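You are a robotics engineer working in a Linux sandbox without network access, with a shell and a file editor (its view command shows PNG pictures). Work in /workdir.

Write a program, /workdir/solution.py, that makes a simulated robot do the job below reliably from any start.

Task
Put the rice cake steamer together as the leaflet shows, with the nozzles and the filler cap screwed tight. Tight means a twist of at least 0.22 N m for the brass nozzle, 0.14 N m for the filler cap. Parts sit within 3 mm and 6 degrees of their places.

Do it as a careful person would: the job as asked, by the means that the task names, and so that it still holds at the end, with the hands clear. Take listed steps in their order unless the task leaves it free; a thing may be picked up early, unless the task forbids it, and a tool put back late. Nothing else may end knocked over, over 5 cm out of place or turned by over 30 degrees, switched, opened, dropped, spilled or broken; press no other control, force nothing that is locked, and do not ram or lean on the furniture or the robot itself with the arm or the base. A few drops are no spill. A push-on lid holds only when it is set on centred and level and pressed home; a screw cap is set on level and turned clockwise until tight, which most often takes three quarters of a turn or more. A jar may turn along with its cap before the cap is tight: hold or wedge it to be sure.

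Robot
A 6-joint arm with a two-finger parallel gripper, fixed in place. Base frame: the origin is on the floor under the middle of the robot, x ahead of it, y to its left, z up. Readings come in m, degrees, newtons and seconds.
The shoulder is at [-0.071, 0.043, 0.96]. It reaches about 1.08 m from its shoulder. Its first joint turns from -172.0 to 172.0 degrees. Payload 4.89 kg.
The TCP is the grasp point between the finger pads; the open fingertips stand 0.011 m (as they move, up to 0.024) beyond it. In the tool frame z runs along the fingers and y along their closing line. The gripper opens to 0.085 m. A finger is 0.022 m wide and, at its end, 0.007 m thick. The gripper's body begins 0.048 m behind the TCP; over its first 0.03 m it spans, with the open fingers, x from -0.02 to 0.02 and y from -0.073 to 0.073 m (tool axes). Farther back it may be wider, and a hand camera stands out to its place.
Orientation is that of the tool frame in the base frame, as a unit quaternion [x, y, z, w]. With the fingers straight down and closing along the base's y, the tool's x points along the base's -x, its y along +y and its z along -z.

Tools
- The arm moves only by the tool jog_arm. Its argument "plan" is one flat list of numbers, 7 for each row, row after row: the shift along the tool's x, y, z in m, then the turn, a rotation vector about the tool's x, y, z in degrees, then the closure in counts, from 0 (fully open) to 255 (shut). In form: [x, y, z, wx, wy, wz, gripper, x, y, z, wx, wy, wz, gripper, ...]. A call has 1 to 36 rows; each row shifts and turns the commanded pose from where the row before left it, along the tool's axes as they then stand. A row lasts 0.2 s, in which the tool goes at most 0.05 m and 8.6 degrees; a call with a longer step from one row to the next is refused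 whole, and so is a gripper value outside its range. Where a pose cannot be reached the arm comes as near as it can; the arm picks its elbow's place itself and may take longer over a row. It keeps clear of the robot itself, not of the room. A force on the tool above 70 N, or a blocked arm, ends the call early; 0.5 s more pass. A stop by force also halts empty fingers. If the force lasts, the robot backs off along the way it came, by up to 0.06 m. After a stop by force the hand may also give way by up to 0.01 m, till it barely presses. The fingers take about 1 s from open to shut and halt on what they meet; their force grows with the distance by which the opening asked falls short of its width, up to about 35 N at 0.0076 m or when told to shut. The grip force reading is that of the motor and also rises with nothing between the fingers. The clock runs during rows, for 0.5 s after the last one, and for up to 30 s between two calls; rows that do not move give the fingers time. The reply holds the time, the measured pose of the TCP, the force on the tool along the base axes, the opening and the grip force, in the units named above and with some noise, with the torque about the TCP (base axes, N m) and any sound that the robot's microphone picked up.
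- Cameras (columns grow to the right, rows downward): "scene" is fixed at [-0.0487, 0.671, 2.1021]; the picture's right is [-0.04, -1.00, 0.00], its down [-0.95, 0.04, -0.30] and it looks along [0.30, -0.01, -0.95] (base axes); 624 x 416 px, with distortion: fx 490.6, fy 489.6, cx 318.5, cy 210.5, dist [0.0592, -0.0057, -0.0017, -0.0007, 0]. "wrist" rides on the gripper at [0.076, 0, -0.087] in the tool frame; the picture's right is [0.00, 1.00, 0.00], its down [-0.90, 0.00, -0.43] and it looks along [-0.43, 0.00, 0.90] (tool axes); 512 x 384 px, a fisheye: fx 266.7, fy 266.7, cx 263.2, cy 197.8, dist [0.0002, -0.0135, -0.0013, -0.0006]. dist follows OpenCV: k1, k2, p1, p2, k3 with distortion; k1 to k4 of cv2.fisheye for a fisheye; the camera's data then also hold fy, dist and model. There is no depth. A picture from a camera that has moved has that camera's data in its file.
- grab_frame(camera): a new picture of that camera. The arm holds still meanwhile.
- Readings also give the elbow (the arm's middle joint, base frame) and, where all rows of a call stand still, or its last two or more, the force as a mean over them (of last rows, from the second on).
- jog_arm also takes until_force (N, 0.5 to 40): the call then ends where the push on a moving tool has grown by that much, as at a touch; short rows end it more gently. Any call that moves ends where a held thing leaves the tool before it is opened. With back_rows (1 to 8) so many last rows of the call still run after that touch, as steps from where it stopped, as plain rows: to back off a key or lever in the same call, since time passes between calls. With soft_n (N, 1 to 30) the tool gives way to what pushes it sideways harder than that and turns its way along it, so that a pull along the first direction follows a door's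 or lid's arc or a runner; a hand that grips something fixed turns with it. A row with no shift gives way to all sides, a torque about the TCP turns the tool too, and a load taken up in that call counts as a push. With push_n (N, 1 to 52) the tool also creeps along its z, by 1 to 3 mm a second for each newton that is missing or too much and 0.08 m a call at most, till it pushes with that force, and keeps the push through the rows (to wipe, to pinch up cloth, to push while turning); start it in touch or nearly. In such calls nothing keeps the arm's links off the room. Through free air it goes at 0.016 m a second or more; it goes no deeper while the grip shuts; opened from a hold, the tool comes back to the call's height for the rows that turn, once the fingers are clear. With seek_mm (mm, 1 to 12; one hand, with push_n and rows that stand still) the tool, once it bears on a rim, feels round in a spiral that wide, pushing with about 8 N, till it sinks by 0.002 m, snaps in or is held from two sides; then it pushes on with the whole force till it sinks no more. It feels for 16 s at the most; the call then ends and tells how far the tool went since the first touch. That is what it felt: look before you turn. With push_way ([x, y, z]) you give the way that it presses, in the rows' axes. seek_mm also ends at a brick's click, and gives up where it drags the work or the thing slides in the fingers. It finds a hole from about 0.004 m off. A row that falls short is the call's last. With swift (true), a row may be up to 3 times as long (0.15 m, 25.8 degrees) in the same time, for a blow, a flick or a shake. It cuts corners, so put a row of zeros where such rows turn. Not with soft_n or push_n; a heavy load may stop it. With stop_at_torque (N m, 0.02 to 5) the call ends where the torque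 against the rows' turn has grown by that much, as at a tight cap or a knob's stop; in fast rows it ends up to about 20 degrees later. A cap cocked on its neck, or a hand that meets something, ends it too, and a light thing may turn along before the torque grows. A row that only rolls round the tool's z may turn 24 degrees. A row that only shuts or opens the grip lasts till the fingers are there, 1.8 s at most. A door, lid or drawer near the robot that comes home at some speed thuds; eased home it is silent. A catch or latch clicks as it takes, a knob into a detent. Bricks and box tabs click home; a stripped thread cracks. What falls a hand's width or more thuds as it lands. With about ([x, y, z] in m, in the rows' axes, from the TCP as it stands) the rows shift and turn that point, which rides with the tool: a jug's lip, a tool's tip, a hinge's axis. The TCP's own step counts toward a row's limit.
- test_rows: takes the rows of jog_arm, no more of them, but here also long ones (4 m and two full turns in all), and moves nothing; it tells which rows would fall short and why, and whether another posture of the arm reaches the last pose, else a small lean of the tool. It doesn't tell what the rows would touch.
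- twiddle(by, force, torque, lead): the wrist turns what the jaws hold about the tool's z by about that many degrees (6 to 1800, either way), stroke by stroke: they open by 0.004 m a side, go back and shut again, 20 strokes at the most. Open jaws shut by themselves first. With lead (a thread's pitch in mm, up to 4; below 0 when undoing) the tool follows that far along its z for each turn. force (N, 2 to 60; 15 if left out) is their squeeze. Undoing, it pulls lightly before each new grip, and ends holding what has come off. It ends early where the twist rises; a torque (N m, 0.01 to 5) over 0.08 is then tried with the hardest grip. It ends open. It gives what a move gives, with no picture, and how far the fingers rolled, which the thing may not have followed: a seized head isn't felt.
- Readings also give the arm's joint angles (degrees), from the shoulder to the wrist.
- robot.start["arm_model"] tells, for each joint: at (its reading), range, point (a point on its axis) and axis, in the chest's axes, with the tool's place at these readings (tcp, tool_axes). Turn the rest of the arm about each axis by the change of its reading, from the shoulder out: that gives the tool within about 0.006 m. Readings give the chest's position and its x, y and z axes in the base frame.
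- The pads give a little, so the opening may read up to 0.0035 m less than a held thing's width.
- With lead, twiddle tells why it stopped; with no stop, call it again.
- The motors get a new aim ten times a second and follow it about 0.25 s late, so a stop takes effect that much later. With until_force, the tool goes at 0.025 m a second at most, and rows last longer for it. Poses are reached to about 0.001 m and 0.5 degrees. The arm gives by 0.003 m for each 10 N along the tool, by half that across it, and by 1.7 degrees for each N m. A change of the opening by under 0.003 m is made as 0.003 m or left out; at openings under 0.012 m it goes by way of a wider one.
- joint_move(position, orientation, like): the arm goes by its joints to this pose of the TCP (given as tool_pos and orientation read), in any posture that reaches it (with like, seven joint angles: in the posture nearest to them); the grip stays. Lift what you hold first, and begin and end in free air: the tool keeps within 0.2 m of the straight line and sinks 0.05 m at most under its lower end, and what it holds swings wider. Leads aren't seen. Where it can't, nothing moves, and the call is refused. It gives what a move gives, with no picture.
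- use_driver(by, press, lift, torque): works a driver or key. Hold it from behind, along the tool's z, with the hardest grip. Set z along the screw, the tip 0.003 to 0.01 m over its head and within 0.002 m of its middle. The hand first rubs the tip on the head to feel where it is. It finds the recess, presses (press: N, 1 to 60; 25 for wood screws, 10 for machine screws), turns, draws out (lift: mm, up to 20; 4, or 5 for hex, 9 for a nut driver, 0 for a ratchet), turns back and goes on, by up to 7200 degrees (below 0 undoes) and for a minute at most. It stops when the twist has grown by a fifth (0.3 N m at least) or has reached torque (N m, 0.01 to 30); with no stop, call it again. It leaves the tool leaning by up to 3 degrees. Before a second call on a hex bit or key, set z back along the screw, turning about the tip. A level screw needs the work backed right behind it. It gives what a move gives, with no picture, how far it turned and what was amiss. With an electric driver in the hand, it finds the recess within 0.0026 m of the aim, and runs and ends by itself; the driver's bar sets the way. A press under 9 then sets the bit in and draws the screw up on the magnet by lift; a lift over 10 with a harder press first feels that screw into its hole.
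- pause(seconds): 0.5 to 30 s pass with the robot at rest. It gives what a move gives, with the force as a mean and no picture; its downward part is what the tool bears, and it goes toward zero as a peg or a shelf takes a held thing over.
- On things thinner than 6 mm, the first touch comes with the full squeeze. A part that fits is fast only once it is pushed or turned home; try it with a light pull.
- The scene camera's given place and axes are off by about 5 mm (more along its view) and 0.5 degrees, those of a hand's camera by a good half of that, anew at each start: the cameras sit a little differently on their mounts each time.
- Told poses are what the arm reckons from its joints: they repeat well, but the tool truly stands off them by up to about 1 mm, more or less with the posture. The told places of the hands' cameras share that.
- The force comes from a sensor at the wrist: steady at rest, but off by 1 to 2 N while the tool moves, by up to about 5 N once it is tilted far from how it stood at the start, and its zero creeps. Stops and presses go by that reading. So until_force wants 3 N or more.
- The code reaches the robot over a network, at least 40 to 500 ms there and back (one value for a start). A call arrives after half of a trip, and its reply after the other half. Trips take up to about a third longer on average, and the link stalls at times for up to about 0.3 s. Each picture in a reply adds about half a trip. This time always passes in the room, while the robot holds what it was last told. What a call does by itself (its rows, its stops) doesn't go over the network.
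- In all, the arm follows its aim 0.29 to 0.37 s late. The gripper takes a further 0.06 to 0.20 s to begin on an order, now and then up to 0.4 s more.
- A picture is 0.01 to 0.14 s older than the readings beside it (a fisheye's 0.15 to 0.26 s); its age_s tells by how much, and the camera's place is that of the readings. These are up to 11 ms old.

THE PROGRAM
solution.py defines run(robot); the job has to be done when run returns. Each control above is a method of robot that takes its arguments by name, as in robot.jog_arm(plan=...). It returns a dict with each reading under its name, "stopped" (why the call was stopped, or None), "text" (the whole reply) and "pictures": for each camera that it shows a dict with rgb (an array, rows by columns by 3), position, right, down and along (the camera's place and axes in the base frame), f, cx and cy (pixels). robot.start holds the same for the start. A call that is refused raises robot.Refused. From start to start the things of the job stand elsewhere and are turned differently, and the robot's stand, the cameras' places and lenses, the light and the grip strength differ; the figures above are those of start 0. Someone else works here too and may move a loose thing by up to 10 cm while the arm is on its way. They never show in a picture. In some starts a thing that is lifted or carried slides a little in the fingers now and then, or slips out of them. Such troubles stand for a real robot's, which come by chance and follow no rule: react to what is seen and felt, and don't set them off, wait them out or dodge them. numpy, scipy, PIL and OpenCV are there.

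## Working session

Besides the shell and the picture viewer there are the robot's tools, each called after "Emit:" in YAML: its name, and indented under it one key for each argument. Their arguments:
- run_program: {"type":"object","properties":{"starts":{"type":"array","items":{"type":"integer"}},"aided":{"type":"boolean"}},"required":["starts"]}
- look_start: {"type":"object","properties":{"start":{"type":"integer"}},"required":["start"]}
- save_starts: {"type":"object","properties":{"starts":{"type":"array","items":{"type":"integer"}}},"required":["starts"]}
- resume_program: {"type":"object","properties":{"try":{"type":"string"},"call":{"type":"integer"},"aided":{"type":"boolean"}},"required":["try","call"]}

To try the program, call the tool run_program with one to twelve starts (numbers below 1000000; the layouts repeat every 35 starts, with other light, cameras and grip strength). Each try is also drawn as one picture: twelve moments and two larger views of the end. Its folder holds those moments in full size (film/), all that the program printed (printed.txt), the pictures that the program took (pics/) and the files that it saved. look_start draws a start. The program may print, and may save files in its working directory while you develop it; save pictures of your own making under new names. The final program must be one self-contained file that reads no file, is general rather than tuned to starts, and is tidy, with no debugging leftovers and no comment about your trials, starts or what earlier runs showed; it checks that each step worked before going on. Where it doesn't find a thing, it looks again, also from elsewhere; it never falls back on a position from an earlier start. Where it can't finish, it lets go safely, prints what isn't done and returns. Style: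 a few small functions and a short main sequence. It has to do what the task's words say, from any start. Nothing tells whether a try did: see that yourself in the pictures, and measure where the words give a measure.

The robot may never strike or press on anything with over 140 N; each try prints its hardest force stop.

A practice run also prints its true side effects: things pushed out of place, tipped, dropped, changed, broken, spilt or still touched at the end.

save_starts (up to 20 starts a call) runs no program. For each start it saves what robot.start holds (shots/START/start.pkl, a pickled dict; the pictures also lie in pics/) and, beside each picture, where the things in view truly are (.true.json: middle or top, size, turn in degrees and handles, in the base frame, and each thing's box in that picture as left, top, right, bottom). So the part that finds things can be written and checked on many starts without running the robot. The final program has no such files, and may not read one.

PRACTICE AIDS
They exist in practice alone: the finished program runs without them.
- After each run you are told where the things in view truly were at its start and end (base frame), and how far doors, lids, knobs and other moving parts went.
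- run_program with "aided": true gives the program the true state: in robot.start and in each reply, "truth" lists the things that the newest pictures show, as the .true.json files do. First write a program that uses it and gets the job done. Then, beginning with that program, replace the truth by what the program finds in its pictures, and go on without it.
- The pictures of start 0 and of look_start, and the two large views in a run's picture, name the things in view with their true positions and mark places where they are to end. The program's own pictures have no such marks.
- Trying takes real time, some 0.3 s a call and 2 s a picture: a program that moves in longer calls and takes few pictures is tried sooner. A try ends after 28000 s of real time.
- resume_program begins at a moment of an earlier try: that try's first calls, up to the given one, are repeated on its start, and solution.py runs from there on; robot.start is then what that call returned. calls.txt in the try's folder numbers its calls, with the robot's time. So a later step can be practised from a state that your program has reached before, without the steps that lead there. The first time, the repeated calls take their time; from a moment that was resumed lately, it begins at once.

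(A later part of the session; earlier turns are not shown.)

```bash
cd /workdir; ls; ls runs | tail -30; wc -l src/*.py; cat src/10_shapes.py src/20_vision.py
```

```text
dev
pics
runs
shots
solution.py
src
start0
002_start1
003_start0
004_start0
005_start0
006_start0
007_start0
008_start0
009_start0
010_start0
011_start0
012_start1
012_start2
012_start3
012_start4
013_start1
013_start16
013_start2
014_start1
014_start10
014_start11
014_start15
014_start17
014_start3
014_start41
014_start44
014_start47
014_start5
014_start7
014_start8
  129 src/10_shapes.py
  242 src/20_vision.py
  195 src/30_plan.py
   73 src/40_arm.py
  152 src/50_job.py
  271 src/60_steps.py
 1062 total
"""Puts the rice cake steamer together: dish, nozzles, filler cap, tubes, sleeves, push stick."""
from dataclasses import dataclass

import cv2
import numpy as np
from scipy.optimize import least_squares
from scipy.spatial.transform import Rotation

MM = 0.001
UP = np.array([0.0, 0.0, 1.0])


class Trouble(Exception):
    """A step cannot be finished."""


# ---------------------------------------------------------------- poses

def pose_of(position, axes=np.eye(3)):
    pose = np.eye(4)
    pose[:3, :3], pose[:3, 3] = axes, position
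    return pose


def turn(degrees):
    return Rotation.from_rotvec(degrees, degrees=True).as_matrix()


def turn_of(axes):
    return Rotation.from_matrix(axes).as_rotvec(degrees=True)


def moved(pose, points):
    return np.asarray(points) @ pose[:3, :3].T + pose[:3, 3]


def shifted(pose, shift):
    return pose_of(pose[:3, 3] + shift, pose[:3, :3])


def polar(radius, degrees, z=0.0):
    a = np.radians(degrees)
    return np.stack(np.broadcast_arrays(radius * np.cos(a), radius * np.sin(a), z), -1)


def bearing(vector):
    return np.degrees(np.arctan2(vector[1], vector[0]))


def wrapped(degrees):
    return (degrees + 180.0) % 360.0 - 180.0


def lean_of(pose):
    return np.degrees(np.arccos(np.clip(pose[2, 2], -1, 1)))


def apart(a, b):
    return float(np.hypot(*(a[:2, 3] - b[:2, 3])))


# ---------------------------------------------------------------- the parts (mm, from the foot's middle)

@dataclass
class Shape:
    """solids: upright pipes (x, y, foot, top, bore radius, radius, edges that show), with the edges
    b(ase), o(uter rim), f(ar rim), i(nner rim), s(ides). colours: rings (height, radius, colour) that tell the part."""
    solids: list
    colours: list
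    radius: float
    height: float


STUDS = polar(54.0, np.array([90.0, 210.0, 330.0]))
HOLDER = polar(102.0, 130.0)
SHAPES = {
    'boiler': Shape([(0, 0, 0, 76, 0, 84.5, 'o'), (0, 0, 78, 94, 7.4, 11, 'bos'), (0, 0, 94, 96, 7.4, 9, 'i'),
                     (*HOLDER[:2], 10, 64.5, 11, 14, 'i'), (104, 0, 45, 66, 0, 26, ''), (-104, 0, 45, 66, 0, 26, '')]
                    + [(x, y, 78, 94, 2.5, 5.5, 'is') for x, y, _ in STUDS],
                    [(78, 30, 'pale'), (78, 76, 'pale'), (95, 9, 'warm'), (78, 105, 'wood')], 85, 96),
    'dish': Shape([(0, 0, 0, 3, 18, 44, 'i'), (0, 0, 0.5, 15.8, 77.5, 80.5, 'bo')]
                  + [(x, y, 0, 3, 6.75, 9, 'i') for x, y, _ in STUDS],
                  [(3, 25, 'white'), (3, 42, 'white'), (3, 12, 'blue')], 80.5, 16),
    'nozzle': Shape([(0, 0, 0.4, 12.5, 6, 17.8, 'bos'), (0, 0, 12.5, 29.6, 6, 11, 'os'), (0, 0, 29.6, 32, 6.2, 9, 'i')],
                    [(12, 15, 'brass'), (31, 9, 'brass'), (32, 2, 'dark')], 18, 32),
    'cap': Shape([(0, 0, 0.6, 19.8, 0, 16, 'bos'), (0, 0, 19.8, 22, 0, 13, '')],
                 [(22, 4, 'red'), (22, 13, 'red')], 16, 22),
    'tube': Shape([(0, 0, 0, 36, 11.6, 17, 'bs'), (0, 0, 37, 38.8, 11.6, 19.8, 'o'), (0, 0, 40, 108.3, 11.6, 17, 'os'),
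                   (0, 0, 108.3, 110, 11.6, 15, 'i')],
                  [(110, 14, 'wood'), (110, 3, 'dark'), (110, 8, 'dark')], 20, 110),
    'sleeve': Shape([(0, 0, 0.8, 39.7, 17.75, 22.2, 'bos'), (0, 0, 1, 38.7, 17.75, 21, 'i')],
                    [(40, 20, 'purple')], 22, 40),
    'stick': Shape([(0, 0, 0, 50.3, 0, 10.1, 'bs'), (0, 0, 54, 135.5, 0, 7, 'fs')],
                   [(136, 4, 'brown'), (105, 4, 'brown'), (75, 4, 'brown'), (40, 7, 'brown')], 10, 138),
}
BARE_BOILER = [(78, 32, 'grey'), (78, 74, 'grey'), (95, 9, 'brass'), (78, 105, 'wood')]
TURNS = {'boiler': range(0, 360, 24), 'dish': range(0, 120, 24)}
STANDS = {'stick': ((0, 0, 0, 21, 10.5, 17, 'i'),)}
# hue from, hue to, least and most saturation, least and most brightness
COLOURS = {'red': (-14, 12, 0.6, 1, 0.3, 1), 'purple': (-105, -65, 0.35, 1, 0.08, 1),
           'blue': (-165, -130, 0.35, 1, 0.1, 1), 'brass': (30, 62, 0.6, 1, 0.2, 1),
           'wood': (28, 64, 0.2, 0.72, 0.4, 1), 'brown': (5, 31, 0.5, 1, 0.12, 1),
           'pale': (-180, 180, 0, 0.3, 0.25, 1), 'white': (-180, 180, 0, 0.25, 0.6, 1),
           'warm': (-14, 62, 0.6, 1, 0.2, 1), 'grey': (-180, 180, 0, 0.3, 0.25, 0.85),
           'dark': (-180, 180, 0, 1, 0, 0.36)}


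@dataclass(eq=False)
class Thing:
    """A part at a pose, with the solids of the parts that are fitted to it."""
    kind: str
    pose: np.ndarray
    fitted: tuple = ()

    def at(self, pose):
        return Thing(self.kind, pose, self.fitted)

    @property
    def solids(self):
        return [*self.shape.solids, *self.fitted]

    @property
    def shape(self):
        return SHAPES[self.kind]

    @property
    def foot(self):
        return self.pose[:3, 3]


# ---------------------------------------------------------------- seeing

def nudge(step):
    """The pose for a shift in mm and a turn in degrees."""
    return pose_of(step[:3] * MM, turn(step[3:]))


def finger_tip(opening):
    """How far the fingertips stand beyond the TCP."""
    return np.sqrt(0.05715 ** 2 - (opening / 2 - 0.0049) ** 2) - 0.0328


class View:
    """A picture with its camera's pose, and the hand if that shows in it."""

    def __init__(self, picture, mount=np.eye(4), tool=None, opening=0.0):
        self.lens, self.tool, self.opening = picture, tool, opening
        axes = np.array([picture['right'], picture['down'], picture['along']], float).T
        self.pose = pose_of(picture['position'], Rotation.from_matrix(axes).as_matrix()) @ mount
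        rgb = np.asarray(picture['rgb'], np.float32) / 255
        self.image = cv2.GaussianBlur(np.sqrt(rgb + 0.03), (0, 0), 0.7)
        hue, saturation, value = cv2.split(cv2.cvtColor(cv2.GaussianBlur(rgb, (0, 0), 0.5), cv2.COLOR_RGB2HSV))
        hue, value = wrapped(hue), np.minimum(value / np.percentile(value, 95), 1)
        self.colours = {name: ((hue >= h0) & (hue <= h1) & (saturation >= s0) & (saturation <= s1)
                               & (value >= v0) & (value <= v1)).astype(np.float32)
                        for name, (h0, h1, s0, s1, v0, v1) in COLOURS.items()}
        soft = cv2.GaussianBlur(self.image, (0, 0), 0.8)
        gx, gy = np.gradient(soft, axis=1), np.gradient(soft, axis=0)
        self.slopes = np.dstack([(gx * gx).sum(2), 2 * (gx * gy).sum(2), (gy * gy).sum(2)])

    def pixels(self, points, mount=np.eye(4)):
        x, y, z = np.moveaxis(moved(np.linalg.inv(self.pose @ mount), points), -1, 0)
        k = self.lens['dist']
        if self.lens['model'] == 'fisheye':
            r = np.hypot(x, y) + 1e-9
            t = np.arctan2(r, z)
            scale = np.where(t < 1.05, t * np.polyval([k[3], k[2], k[1], k[0], 1], t * t), 9.0) / r
            u, v = x * scale, y * scale
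        else:
            a, b = x / z, y / z
            r2 = a * a + b * b
            scale = np.where((r2 < 2) & (z > 0), np.polyval([k[4], k[1], k[0], 1], r2), 9.0)
            u = a * scale + 2 * k[2] * a * b + k[3] * (r2 + 2 * a * a)
            v = b * scale + k[2] * (r2 + 2 * b * b) + 2 * k[3] * a * b
        return np.stack([self.lens['f'] * u + self.lens['cx'], self.lens['fy'] * v + self.lens['cy']], -1)

    def shows(self, points, others=()):
        """Which points lie in the picture, hidden neither by the hand nor by the other things."""
        pixels, eye = self.pixels(points), self.pose[:3, 3]
        free = np.all((pixels > 4) & (pixels < np.array(self.image.shape[1::-1]) - 5), -1)
        if self.tool is not None:
            free &= ~behind_hand(points, eye, self.tool, self.opening)
        for other in others:
            free &= ~behind(other, points, eye, -1.0)
        return free


def sample(image, pixels, how=cv2.INTER_LINEAR):
    return cv2.remap(image, pixels.astype(np.float32), None, how)


def slab(start, way, low, high):
    """The span of t for which start + t * way lies between low and high."""
    way = np.where(np.abs(way) < 1e-9, 1e-9, way)
    a, b = (low - start) / way, (high - start) / way
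    return np.minimum(a, b), np.maximum(a, b)


def behind(thing, points, eye, shrink):
    """Which points a thing hides from the eye, its walls thinned by shrink mm."""
    inverse = np.linalg.inv(thing.pose)
    start = moved(inverse, points) / MM
    way = moved(inverse, eye) / MM - start
    hidden = np.zeros(len(start), bool)
    for x, y, foot, top, bore, radius, _ in thing.solids:
        t0, t1 = slab(start[:, 2], way[:, 2], foot + shrink, top - shrink)
        t0, t1 = np.maximum(t0, 0), np.minimum(t1, 1)
        p, d = start[:, :2] - (x, y), way[:, :2]
        nearest = np.clip(-(p * d).sum(1) / ((d * d).sum(1) + 1e-9), t0, t1)
        r0, r1, least = (np.linalg.norm(p + t[:, None] * d, axis=1) for t in (t0, t1, nearest))
        hidden |= (t0 < t1) & (least < radius - shrink) & (np.maximum(r0, r1) > bore + shrink)
    return hidden


def behind_hand(points, eye, tool, opening):
    inverse = np.linalg.inv(tool)
    start = moved(inverse, points) / MM
    way = moved(inverse, eye) / MM - start
    half, tip = opening / 2 / MM, finger_tip(opening) / MM
    boxes = [((-12.5, half - 1.5, tip - 40), (12.5, half + 9, tip + 1.5)),
             ((-10, half, tip - 45), (10, half + 16, tip - 12)),
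             ((-21, half - 1, -90), (21, 75, tip - 41)), ((-40, 0, -60), (21, 45, -47))]
    hidden = np.zeros(len(start), bool)
    for side in (np.array([1, 1, 1]), np.array([1, -1, 1])):
        for low, high in boxes:
            t0, t1 = slab(start * side, way * side, np.array(low), np.array(high))
            hidden |= np.maximum(t0.max(1), 0) < np.minimum(t1.min(1), 1)
    return hidden


def outline(view, thing, others=()):
    """The points of a thing's edges that show in a view (its own frame) and their normals in the picture."""
    eye = moved(np.linalg.inv(thing.pose), view.pose[:3, 3]) / MM
    points, ways = [], []
    for x, y, foot, top, bore, radius, edges in thing.solids:
        toward, distance = bearing(eye - (x, y, 0)), np.hypot(eye[0] - x, eye[1] - y)
        for edge, z, r in (('b', foot, radius), ('o', top, radius), ('f', top, radius), ('i', top, bore)):
            if edge in edges:
                angles = np.linspace(0, 360, int(np.clip(3 * r, 24, 90)), endpoint=False)
                if edge == 'f':
                    angles = toward + 90 + angles / 2
                points.append(polar(r, angles, z) + (x, y, 0))
                ways.append(polar(1.0, angles + 90))
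        if 's' in edges and distance > 1.2 * radius:
            heights = np.arange(foot + 2, top - 1, 2.0 / np.sin(np.arctan2(distance, abs(eye[2] - top))))
            for side in (-1, 1):
                angle = toward + side * np.degrees(np.arccos(radius / distance))
                points.append(polar(radius, angle, heights) + (x, y, 0))
                ways.append(np.tile(UP, (len(heights), 1)))
    points, ways = np.vstack(points) * MM, np.vstack(ways) * 0.1 * MM
    placed = moved(thing.pose, points)
    free = view.shows(placed, others) & ~behind(thing, placed, view.pose[:3, 3], 0.15)
    along = view.pixels(moved(thing.pose, points + ways)) - view.pixels(placed)
    normals = along[:, ::-1] * (1, -1) / (np.linalg.norm(along, axis=1, keepdims=True) + 1e-12)
    return points[free], normals[free]


def find_edges(view, pixels, normals, reach):
    """How far along each normal the picture's edge lies (px), and how much that counts (0 to 1)."""
    steps = np.arange(-reach - 0.5, reach + 0.51, 0.125)
    lines = sample(view.image, pixels[:, None] + steps[:, None] * normals[:, None], cv2.INTER_CUBIC)
    slope = np.linalg.norm(lines[:, 8:] - lines[:, :-8], axis=2)
    peaks = np.zeros_like(slope)
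    peaks[:, 1:-1] = slope[:, 1:-1] * (slope[:, 1:-1] >= np.maximum(slope[:, :-2], slope[:, 2:]))
    best = (peaks * np.exp(-0.5 * (steps[4:-4] / reach) ** 2)).argmax(1)
    return steps[4:-4][best], np.clip((peaks[np.arange(len(best)), best] - 0.008) / 0.03, 0, 1)


def best_guesses(view, thing, spread, frame, others, count=4):
    """The steps (as for nudge, in frame) within about twice spread whose outline lies best on edges."""
    points, normals = outline(view, thing, others)
    if len(points) < 12:
        return []
    points, (nx, ny) = points[::1 + len(points) // 160], normals[::1 + len(points) // 160].T
    steps = np.random.default_rng(0).normal(size=(500 * np.count_nonzero(spread) - 500, 6)) * spread
    local = moved(np.linalg.inv(frame) @ thing.pose, points)
    tried = moved(frame, local @ turn(steps[:, 3:]).transpose(0, 2, 1) + steps[:, None, :3] * MM)
    slope = (sample(view.slopes, view.pixels(tried)) * np.c_[nx * nx, nx * ny, ny * ny]).sum(2)
    score = np.minimum(np.sqrt(np.abs(slope)), 0.04).mean(1)
    return [np.zeros(6)] + list(steps[np.argsort(-score)[:count]])


def refine(views, thing, step, spread, frame, others):
    """Fits the outline to the edges. step and spread: six figures for the thing, six for the camera's mount.
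    Gives the step, the pose and the share of the outline that lies on an edge."""
    free = np.flatnonzero(spread)
    local = np.linalg.inv(frame) @ thing.pose

    def pose_at(s):
        return frame @ nudge(s[:6]) @ local

    for reach in (4.0, 2.5, 1.5, 1.5, 1.5):
        rows, gaps, weights = [], [], []
        for view in views:
            points, normals = outline(view, thing.at(pose_at(step)), others)
            if len(points) < 12:
                return step, pose_at(step), 0.0
            pixels, *near = (view.pixels(moved(pose_at(s), points), nudge(s[6:]))
                             for s in [step, *(step + 0.01 * np.eye(12)[free])])
            gap, weight = find_edges(view, pixels, normals, reach)
            rows.append(((np.array(near) - pixels) * normals).sum(2).T / 0.01)
            gaps.append(gap)
            weights.append(weight)
        rows, gaps, weights = np.vstack(rows), np.concatenate(gaps), np.concatenate(weights)
        change, prior = np.zeros(len(free)), 1 / spread[free] ** 2
        for _ in range(6):
            trust = weights / (1 + ((gaps - rows @ change) / (0.3 * reach)) ** 2)
            change = np.linalg.solve(rows.T * trust @ rows + np.diag(prior), rows.T * trust @ gaps - prior * step[free])
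        step = step + change @ np.eye(12)[free]
    return step, pose_at(step), float(np.mean(np.minimum(2 * weights, 1) * (np.abs(gaps - rows @ change) < 0.9)))


def fit(view, thing, spread, others=(), frame=None):
    """The pose near a thing's own that matches the view best, and how well (0 to 1).
    spread: how far off it may be along (mm) and about (degrees) the axes of frame."""
    frame = pose_of(thing.foot) if frame is None else frame
    spread = np.array(spread, float)
    fits = [refine([view], thing, np.r_[step, np.zeros(6)], np.r_[spread, np.zeros(6)], frame, others)[1:]
            for step in best_guesses(view, thing, spread, frame, others)]
    return max(fits, key=lambda f: f[1], default=(thing.pose, 0.0))


def find_mount(views, thing, spread):
    """The pose of a thing and the mount of the camera that fit all the views, and how well.
    spread: how far off the thing may be, as for fit."""
    frame, spread = pose_of(thing.foot), np.r_[spread, 3, 3, 3, 0.5, 0.5, 0.5]
    marks = np.array([(x, y, top) for x, y, _, top, *_ in thing.solids]) * MM
    fits = [fit(view, thing, (6, 6, 4, 0, 0, 2)) for view in views]

    def gaps(step):
        placed = moved(frame @ nudge(step[:6]) @ np.linalg.inv(frame) @ thing.pose, marks)
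        return np.concatenate([quality ** 4 * (view.pixels(placed, nudge(step[6:])) - view.pixels(moved(pose, marks)))
                               for view, (pose, quality) in zip(views, fits)] + [step / (spread + 0.01)], None)

    step = least_squares(gaps, np.zeros(12), loss='soft_l1').x * (spread > 0)
    for _ in range(2):
        step, pose, quality = refine(views, thing, step, spread, frame, ())
    return pose, nudge(step[6:]), quality


def spot(view, colours, size, middle, span, step, count):
    """The places within span of middle, size (mm) apart, where rings of colours show best, with their scores."""
    ticks = np.arange(-span, span, step)
    grid = np.stack(np.broadcast_arrays(ticks[None, :], ticks[:, None], 0.0), -1) + middle
    planes, score = {}, np.ones(grid.shape[:2], np.float32)
    for z, radius, colour in colours:
        if z not in planes:
            planes[z] = view.pixels(grid + UP * z * MM)
        cells = int(np.ceil(radius * MM / step))
        ring = np.zeros((2 * cells + 1,) * 2, np.float32)
        spots = np.rint(polar(radius * MM / step, np.arange(0, 360, 5.0))[:, :2]).astype(int) + cells
        np.add.at(ring, tuple(spots.T), 1 / len(spots))
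        score *= cv2.filter2D(sample(view.colours[colour], planes[z]), -1, ring)
    score, found = cv2.GaussianBlur(score, (0, 0), 1.0), []
    for _ in range(count):
        row, column = np.unravel_index(score.argmax(), score.shape)
        found.append((grid[row, column], float(score[row, column])))
        cv2.circle(score, (int(column), int(row)), int(size * MM / step), 0, -1)
    return found


def detect(view, kind, fitted, middle, span, others=(), count=5):
    """The upright parts of a kind that a view shows within span of middle, each with its fit, the best first."""
    shape, found = SHAPES[kind], []
    for place, score in spot(view, shape.colours, 1.2 * shape.radius, middle, span, 1.5 * MM, count):
        if score > 0.12:
            starts = [Thing(kind, pose_of(place, turn(UP * yaw)), fitted) for yaw in TURNS.get(kind, [0])]
            pose, quality = max((fit(view, start, (3, 3, 0, 0, 0, 8 * (kind in TURNS)), others) for start in starts),
                                key=lambda f: f[1])
            found.append((Thing(kind, pose, fitted), quality))
    return sorted(found, key=lambda f: -f[1])
```

```bash
cd /workdir; cat src/30_plan.py src/40_arm.py
```

```text
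# ---------------------------------------------------------------- reach and room

def hand_axes(heading, tilt):
    """Fingers down, closing level, the camera toward heading, the fingertips swung that way by tilt."""
    return turn(UP * heading) @ turn([0, -tilt, 0]) @ np.diag([1.0, -1.0, -1.0])


class Body:
    """The arm's measures, for poses of the tool (one, or an array of them)."""

    def __init__(self, start):
        model = start['arm_model']
        base, shoulder, _, elbow, wrist1, wrist2, wrist3 = np.array(model['point'])
        axis = np.array(model['axis'])
        self.base = base + start['chest position']
        self.span = sum(np.linalg.norm(np.cross(link, axis[1])) for link in (elbow - shoulder, wrist1 - elbow))
        self.aside = (wrist2 - base) @ axis[1]
        self.link = abs((wrist3 - wrist2) @ axis[5])
        self.length = (np.array(model['tcp']) - wrist2) @ axis[6]

    def wrist(self, tools):
        """The middles of the wrist's three housings, the reach that is left (m) and the last joint's angle."""
        third = tools[..., :3, 3] - self.length * tools[..., :3, 2]
        x, y, _ = np.moveaxis(third - self.base, -1, 0)
        across = polar(1.0, np.degrees(np.arctan2(y, x) - np.arcsin(self.aside / np.hypot(x, y))) + 90)
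        out = np.cross(tools[..., :3, 2], across)
        out /= np.linalg.norm(out, axis=-1, keepdims=True)
        second = third - self.link * out
        first = second - self.aside * across
        roll = np.degrees(np.arctan2((out * tools[..., :3, 1]).sum(-1), -(out * tools[..., :3, 0]).sum(-1)))
        return np.stack([first, second, third], -2), self.span - np.linalg.norm(first - self.base, axis=-1), roll

    def slack(self, tools):
        return self.wrist(tools)[1]

    def roll(self, tools):
        return self.wrist(tools)[2]

    def outward(self, point):
        return bearing(point - self.base)

    def drawn_in(self, tool, slack=0.012):
        """The pose, drawn toward the robot as far as it takes to reach it."""
        for _ in range(4):
            tool = shifted(tool, polar(min(self.slack(tool) - slack, 0), self.outward(tool[:3, 3])))
        return tool

    def room(self, tools, opening, things, load=None):
        """The least distance (m) of the hand, the wrist and a load (a thing, posed in the tool frame) from things."""
        balls = hand_balls(opening)
        if load is not None:
            levels = np.linspace(0, load.shape.height, 4)[:, None]
            skin = moved(load.pose, polar(load.shape.radius, np.arange(0, 360, 20), levels).reshape(-1, 3) * MM)
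            balls = np.vstack([balls, np.c_[skin, np.zeros(len(skin))]])
        points = balls[:, :3] @ np.swapaxes(tools[..., :3, :3], -1, -2) + tools[..., None, :3, 3]
        points = np.concatenate([points, self.wrist(tools)[0]], -2)
        radii = np.r_[balls[:, 3], 0.075, 0.065, 0.065]
        least = np.ones(tools.shape[:-2])
        for thing in things:
            px, py, pz = np.moveaxis(moved(np.linalg.inv(thing.pose), points) / MM, -1, 0)
            for x, y, foot, top, bore, radius, _ in thing.solids:
                r = np.hypot(px - x, py - y)
                gap = np.hypot(np.maximum(np.maximum(r - radius, bore - r), 0),
                               np.maximum(np.maximum(pz - top, foot - pz), 0))
                least = np.minimum(least, (gap * MM - radii).min(-1))
        return least


def hand_balls(opening):
    """Balls (x, y, z, radius in the tool frame) that fill the fingers, the gripper's body and the camera."""
    half, tip = opening / 2 / MM, finger_tip(opening) / MM
    side = [(x, half + 3.5, tip - back, 3.5) for x in (-7.5, 7.5) for back in (3.5, 12, 22)]
    side += [(0, half + 7, tip - 28, 10), (0, half + 14, tip - 48, 17), (0, half + 22, tip - 60, 20),
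             (0, min(half + 38, 55), -62, 22), (0, 25, -66, 22)]
    middle = [(0, 0, -66, 21), (0, 0, -95, 44), (0, 0, -140, 48), (0, 0, -185, 52), (45, 0, -115, 28),
              (80, -10, -98, 30), (80, 10, -98, 30)]
    return np.array(side + [(x, -y, z, r) for x, y, z, r in side] + middle) * MM


def between(start, goal, swing):
    """Poses from start to goal that swing about the upright by so many degrees and tip the short way."""
    tip = turn_of(turn(-UP * swing) @ goal[:3, :3] @ start[:3, :3].T)
    way = goal[:3, 3] - start[:3, 3]
    count = 2 * int(max(np.linalg.norm(way) / 0.046, np.hypot(swing, np.linalg.norm(tip)) / 8.2)) + 2
    return [pose_of(start[:3, 3] + s * way, turn(UP * swing * s) @ turn(tip * s) @ start[:3, :3])
            for s in np.arange(1, count + 1) / count]


def route(body, start, goal, opening, things, load=None):
    """The ways up and across, and down to a goal: as low as leaves room, and within the last joint's range."""
    rough = wrapped(body.outward(goal[:3, 3]) - body.outward(start[:3, 3])) - body.roll(goal) + body.roll(start)
    swing = rough + wrapped(bearing(goal[:3, 1]) - bearing(start[:3, 1]) - rough)
    at_ends = body.room(np.array([start, goal]), opening, things, load).min()
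    for height in max(start[2, 3], goal[2, 3]) + np.arange(0, 0.3, 0.015):
        first, second = (shifted(end, UP * (height - end[2, 3])) for end in (start, goal))
        legs = [[body.drawn_in(pose, 0.008) for pose in between(*leg)]
                for leg in ((start, first, 0), (first, second, swing), (second, goal, 0))]
        rise, across, fall = (body.room(np.array(leg), opening, things, load).min() for leg in legs)
        if across > 0.022 and min(rise, fall) > min(at_ends, 0.01) - 0.002:
            return legs[0][1::2] + legs[1][1::2], legs[2][1::2]
    raise Trouble('no free way for the arm')


# ---------------------------------------------------------------- grips

@dataclass
class Grip:
    """Where a part is held (mm): the width, the lowest height for the fingertips and the top of what they hold,
    the place of that off the part's axis (across and along the closing line), the play before shutting,
    and the greatest tilt (degrees)."""
    width: float
    low: float
    top: float
    out: tuple = (0, 0)
    play: float = 16.0
    tilt: float = 40.0

    def pose(self, heading, tilt, side):
        """The tool's pose in the frame of the part."""
        axes = hand_axes(heading, tilt)
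        tip = self.low + 11 * abs(np.sin(np.radians(tilt)))
        middle = turn(UP * heading) @ (side * self.out[0], side * self.out[1], (tip + self.top) / 2)
        beyond = finger_tip(self.width * MM) - (middle[2] - tip) * MM / np.cos(np.radians(tilt))
        return pose_of(middle * MM - beyond * axes[:, 2], axes)

    def ways(self):
        """The tilts, the least first, and the sides that it can be taken with."""
        return [(tilt, side) for tilt in sorted(np.arange(-self.tilt, self.tilt + 1, 4), key=abs)
                for side in (1, -1)[:1 + any(self.out)]]


GRIPS = {'dish': Grip(3, 4.5, 16, (0, 79), play=13, tilt=24), 'nozzle': Grip(22, 14.5, 30, tilt=28),
         'cap': Grip(32, 7, 22, play=13, tilt=24), 'tube': Grip(34, 80, 108), 'sleeve': Grip(44, 17, 40, play=14),
         'stick': Grip(14, 106, 136)}
# A nozzle is tightened by its wide base, where the pads have more leverage than on its spigot.
WRENCHES = {'nozzle': Grip(36, 3, 12, (4, 0), tilt=20), 'cap': GRIPS['cap']}
EASE = 8


def pose_cost(body, tools, rise, opening, things):
    """How bad these poses are for work that also needs the pose higher by rise; infinite where they won't do."""
    slack = np.minimum(body.slack(tools), body.slack(tools + pose_of(UP * rise) - np.eye(4))) / MM
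    roll, room = np.abs(body.roll(tools)), body.room(tools, opening, things) / MM
    cost = 0.6 * np.maximum(28 - slack, 0) + np.interp(room, (1, 6, 14), (14, 2, 0)) + 0.3 * np.maximum(roll - 150, 0)
    return np.where((slack > 9) & (roll < 165) & (room > 1), cost, np.inf)


def plan_grasp(body, thing, goals, rise, things, roll):
    """The cost, the grasp and the goal that suit both the pick and the placing best.
    Each of the goals is a list of poses that the thing is to pass through, coming down by rise to the first."""
    grip, best = GRIPS[thing.kind], (np.inf, None, None)
    opening, goals = (grip.width + grip.play) * MM, np.array(goals)
    for tilt, side in grip.ways():
        grasps = np.array([grip.pose(heading, tilt, side) for heading in range(0, 360, 10)])
        picks = thing.pose @ grasps
        pick_costs = pose_cost(body, picks, 0.05, opening, things) + 0.01 * np.abs(body.roll(picks) - roll)
        for index in np.argsort(pick_costs)[:36 if any(grip.out) else 1]:
            least = pick_costs[index] + 0.4 * abs(tilt) + 0.1 * tilt
            if least < best[0]:
                places = goals @ grasps[index]
                costs = (least + pose_cost(body, places, rise, opening, things).max(1)
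                         + 0.02 * np.abs(body.roll(places[:, 0]) - body.roll(picks[index])))
                if costs.min() < best[0]:
                    best = (costs.min(), grasps[index], goals[costs.argmin(), 0])
    return best


def plan_stroke(body, part, grip, enough, things):
    """The grasp to begin a clockwise stroke with, and its length (degrees): as upright as allows enough of it."""
    best = []
    for tilt, side in grip.ways():
        grasps = np.array([grip.pose(heading, tilt, side) for heading in np.arange(0, -720, -4)])
        tools = part.pose @ grasps
        fine = (np.isfinite(pose_cost(body, tools, 0.035, 0.0, ()))
                & (body.room(tools, (grip.width + EASE) * MM, things) > 2.2 * MM))
        best = max(best, max(np.split(grasps, np.flatnonzero(~fine)), key=len)[1:], key=len)
        if 4 * (len(best) - 1) >= enough:
            break
    if len(best) < 6:
        raise Trouble(f'there is no room to turn the {part.kind}')
    return best[0], 4 * (len(best) - 1)


def helix(start, axis, angles, sink=0.0):
    """A pose swung clockwise about an upright axis by each of the angles, sinking by so much for each degree."""
    swings = [(angle, turn(-UP * angle)) for angle in angles]
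    return [pose_of(axis + swing @ (start[:3, 3] - axis) - UP * sink * angle, swing @ start[:3, :3])
            for angle, swing in swings]


def steps(begin, end, most):
    """Even steps of at most that size from begin (left out) to end."""
    return list(np.linspace(begin, end, int(np.ceil(abs(end - begin) / most)) + 1)[1:])


# ---------------------------------------------------------------- moving

class Arm:
    """The robot's controls in base-frame poses, with the latest readings."""

    def __init__(self, robot):
        self.robot, self.body, self.mount, self.closure = robot, Body(robot.start), np.eye(4), 0.0
        self.read(robot.start)
        self.aim = self.tool

    def read(self, reply):
        self.tool = pose_of(reply['tool_pos'], Rotation.from_quat(reply['orientation']).as_matrix())
        self.force, self.torque = np.array(reply['force']), np.array(reply['wrist_torque'])
        self.opening, self.squeeze, self.stopped = reply['opening'], reply['gripper_force'], reply['stopped']
        self.reply = reply  #DEV
        dev_reply(self, reply)  #DEV

    def follow(self, path, step=0.048, rest=0, **options):
        """Goes through a path of poses and finger openings (m), by at most step per row, then rests some rows.
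        Gives whether it got to the end: only a stop that the options ask for may keep it from that."""
        rows = []
        for goal in path:
            if np.ndim(goal) == 0:
                self.closure = float(np.clip(255 * (1 - goal / 0.085), 0, 255))
                rows.append((0, 0, 0, 0, 0, 0, self.closure))
                continue
            shift, swing = goal[:3, 3] - self.aim[:3, 3], turn_of(self.aim[:3, :3].T @ goal[:3, :3]).round(6)
            most = 8.4 if swing[:2].any() or np.linalg.norm(shift) > MM else 23.8
            count = int(np.ceil(max(np.linalg.norm(shift) / step, np.linalg.norm(swing) / most) - 1e-6))
            rows += [(*shift @ self.aim[:3, :3] @ turn(swing * i / count) / count, *swing / count, self.closure)
                     for i in range(count)]
            self.aim = goal
        rows += [(0, 0, 0, 0, 0, 0, self.closure)] * rest
        for first in range(0, len(rows), 36):
            self.read(self.robot.jog_arm(plan=np.ravel(rows[first:first + 36]).tolist(), **options))
            if self.stopped:
                self.aim = self.tool
                if not options:
                    raise Trouble(f'the arm was stopped ({self.stopped})')
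                return False
        return True

    def sync(self):
        """At rest in free air: moves the reckoned aim to the measured pose, where the arm's steps don't explain it."""
        shift, swing = (self.tool - self.aim)[:3, 3], turn_of(self.tool[:3, :3] @ self.aim[:3, :3].T)
        shift, swing = shift * (np.abs(shift) > (0.6 * MM, 0.6 * MM, 1.2 * MM)), swing * (np.abs(swing) > 0.4)
        self.aim = pose_of(self.aim[:3, 3] + shift, turn(swing) @ self.aim[:3, :3])
        return shift.any() or swing.any()

    def settle(self, pose):
        """Goes straight to a pose nearby, in free air, and trims what the readings show to be left over."""
        for _ in range(3):
            self.follow([pose], 0.015, rest=1)
            if not self.sync():
                break

    def lift(self, height):
        self.follow([self.body.drawn_in(shifted(self.aim, UP * height), 0.003)], 0.012, rest=2)

    def shut_on(self, grip):
        """Shuts the fingers and makes sure that they hold something of the grip's width."""
        self.follow([0.0])
        self.make_sure_of(grip)

    def make_sure_of(self, grip):
        if abs(self.opening / MM - grip.width) > 2.6:
            raise Trouble('the part is not in the fingers')

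    def look(self, camera='wrist'):
        picture = self.robot.grab_frame(camera=camera)['pictures'][camera]
        return View(picture, self.mount, self.tool, self.opening) if camera == 'wrist' else View(picture)
```

```bash
cd /workdir; cat src/50_job.py
```

```text
# ---------------------------------------------------------------- the bench

@dataclass
class Seat:
    """Where parts of a kind go (mm, in the boiler's frame), the height over that where they begin to slide on,
    the height where a thread takes them, and the twist (N m) that they are tightened with."""
    places: np.ndarray
    entry: float
    thread: float = 0.0
    twist: float = 0.0


SEATS = {'dish': Seat(np.array([UP * 78]), 18), 'nozzle': Seat(STUDS + UP * 81, 13, 5.2, 0.3),
         'cap': Seat(np.array([UP * 82]), 14, 6, 0.2), 'tube': Seat(STUDS + UP * 93, 20),
         'sleeve': Seat(STUDS + UP * 133, 70), 'stick': Seat(np.array([HOLDER + UP * 18]), 46.5)}
FIRST_TURN, THREAD_TURN = 40, 1080
GOOD_FIT = 0.78
TRAY = 4 * MM
USUAL_TABLE = 0.74


class Bench:
    """The arm, and where things were last seen: the boiler with what is on it, the loose parts, the part in hand."""

    def __init__(self, robot):
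        self.arm = Arm(robot)
        self.body = self.arm.body
        self.boiler, self.loose, self.load, self.taken, self.turned = None, [], None, None, 0
        self.open_seats = {kind: list(seat.places) for kind, seat in SEATS.items()}

    def things(self, *but):
        return [t for t in [self.boiler, *self.loose] if t is not None and t not in but]

    def travel(self, goal, opening=None):
        """Takes the hand to a pose by a free way, and sets the fingers to an opening on arriving."""
        arm = self.arm
        arm.sync()
        over, down = route(self.body, arm.aim, goal, max(arm.opening, opening or 0), self.things(), self.load)
        down += [opening] * (opening is not None)
        for path in (over, down) if over[-1][2, 3] > goal[2, 3] + 0.01 else (over + down,):
            arm.follow(path, rest=2)
            arm.sync()

    def look_at(self, point, distance, roll, tilt):
        """A picture of a point from about that distance, with the last joint at about roll."""
        axes = hand_axes(self.body.outward(point) + 180 - roll, tilt)
        self.travel(self.body.drawn_in(pose_of(point - axes @ (0.076 - 0.2 * distance, 0, 0.98 * distance - 0.087),
                                               axes), 0.025))
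        return self.arm.look()

    def note_loose(self, view):
        """Takes in and gives the loose parts that a view shows; one at a new place replaces one that is not seen."""
        middle = np.r_[view.pose[:2, 3] + 0.3 * view.pose[:2, 2] * (view.pose[2, 3] - self.table), self.table + TRAY]
        seen = []
        for kind, seats in self.open_seats.items():
            found, size = [], 1.7 * SHAPES[kind].radius * MM
            for part, quality in detect(view, kind, STANDS.get(kind, ()), middle, 0.28, [self.boiler],
                                        len(seats) + 2 * bool(seats)):
                if (quality > GOOD_FIT and apart(part.pose, self.boiler.pose) > 0.1
                        and all(apart(part.pose, t.pose) > size for t in found)):
                    found.append(part)
            unseen = [t for t in self.loose if t.kind == kind and all(apart(t.pose, s.pose) > size for s in found)]
            unseen.sort(key=lambda t: len(outline(view, t)[0]))
            self.loose = [t for t in self.loose if t.kind != kind] + (found + unseen)[:len(seats)]
            seen += found[:len(seats)]
        dev_loose(self, view)  #DEV
        return seen

    def seated(self, kind, place, height=0.0):
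        """A part of a kind at a place on the boiler, or higher by height (mm)."""
        return Thing(kind, self.boiler.pose @ pose_of((place + UP * height) * MM))

    @property
    def table(self):
        return self.boiler.foot[2]

    @property
    def sides(self):
        """Points on the table to the right and to the left of the boiler."""
        return [self.boiler.foot + polar(0.29, self.body.outward(self.boiler.foot) + swing, 0.03)
                for swing in (-108, 92)]

    @property
    def held(self):
        return self.load.at(self.arm.tool @ self.load.pose)


def find_boiler(bench):
    """Finds the boiler where it was or where the scene picture shows it, else by looking round."""
    arm, known = bench.arm, bench.boiler
    ahead = known.foot if known else np.r_[arm.tool[:2, 3], USUAL_TABLE]
    likely = [ahead] if known else [p for p, _ in spot(arm.look('scene'), BARE_BOILER, 100, ahead, 0.9, 3 * MM, 2)]
    around = [np.r_[bench.body.base[:2], ahead[2]] + polar(0.75, bench.body.outward(ahead) + swing)
              for swing in (-25, 5, -55, 35, -85)]
    for point in likely + around:
        view = bench.look_at(point + UP * 0.08, 0.32, 0, -5)
        for boiler, quality in detect(view, 'boiler', known.fitted if known else (), point, 0.3, count=3)[:1]:
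            print('boiler', boiler.foot, quality)  #DEV
            if quality > 0.68:
                bench.boiler = boiler
                return
    raise Trouble('the boiler was not found')


def feel_height(bench):
    """Touches the boiler's top with the fingertips, between the studs, and corrects its height by that."""
    arm, boiler = bench.arm, bench.boiler
    point = min(moved(boiler.pose, polar(48, np.array([30, 150, 270]), 78) * MM),
                key=lambda p: np.linalg.norm(p - bench.body.base))
    touch = pose_of(point + UP * finger_tip(0.016), hand_axes(bench.body.outward(point) + 180, 0))
    bench.travel(shifted(touch, UP * 0.035), 0.016)
    if arm.follow([shifted(touch, UP * h * MM) for h in steps(35, 8, 5) + steps(8, -10, 1.3)], until_force=4):
        raise Trouble('the boiler was not felt where it was seen')
    dev_state(arm, 'felt %.1f' % ((arm.tool - touch)[2, 3] / MM))  #DEV
    boiler.pose = shifted(boiler.pose, UP * (arm.tool - touch)[2, 3])
    arm.lift(0.03)


def calibrate(bench):
    """Finds how the hand's camera sits, from pictures of the boiler with the hand turned five ways and a touch."""
    views = [bench.look_at(bench.boiler.foot + UP * 0.08, *way)
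             for way in ((0.2, -150, 22), (0.22, -75, 0), (0.2, 150, 22), (0.22, 75, 0), (0.2, 0, -20))]
    bench.boiler.pose, _, quality = find_mount(views, bench.boiler, (5, 5, 4, 0, 0, 5))
    print('calibration', bench.boiler.foot, quality)  #DEV
    if quality < GOOD_FIT:
        raise Trouble('the pictures of the boiler do not agree')
    feel_height(bench)
    bench.boiler.pose, mount, quality = find_mount(views, bench.boiler, (5, 5, 0.1, 0, 0, 5))
    bench.arm.mount = bench.arm.mount @ mount
    print('calibration', bench.boiler.foot, bench.arm.mount[:3, 3] / MM, quality)  #DEV


def search(bench, kind):
    """Looks for loose parts of a kind: where they were last seen, then beside the boiler, from several sides."""
    known = [t.foot + UP * 0.03 for t in bench.loose if t.kind == kind]
    near = np.copysign(90, bench.body.roll(bench.arm.aim))
    for roll, tilt in ((near, 5), (-near, 5), (140, 15), (0, -10)):
        for point in ([np.mean(known, 0)] if known else []) + bench.sides:
            seen = [t for t in bench.note_loose(bench.look_at(point, 0.33, roll, tilt)) if t.kind == kind]
            if seen:
                return seen
    raise Trouble(f'no {kind} is to be seen')


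def survey(bench):
    """Finds the boiler, the camera's mount and the parts on both sides."""
    find_boiler(bench)
    calibrate(bench)
    for point in bench.sides:
        bench.note_loose(bench.look_at(point, 0.34, -90, 5))
```

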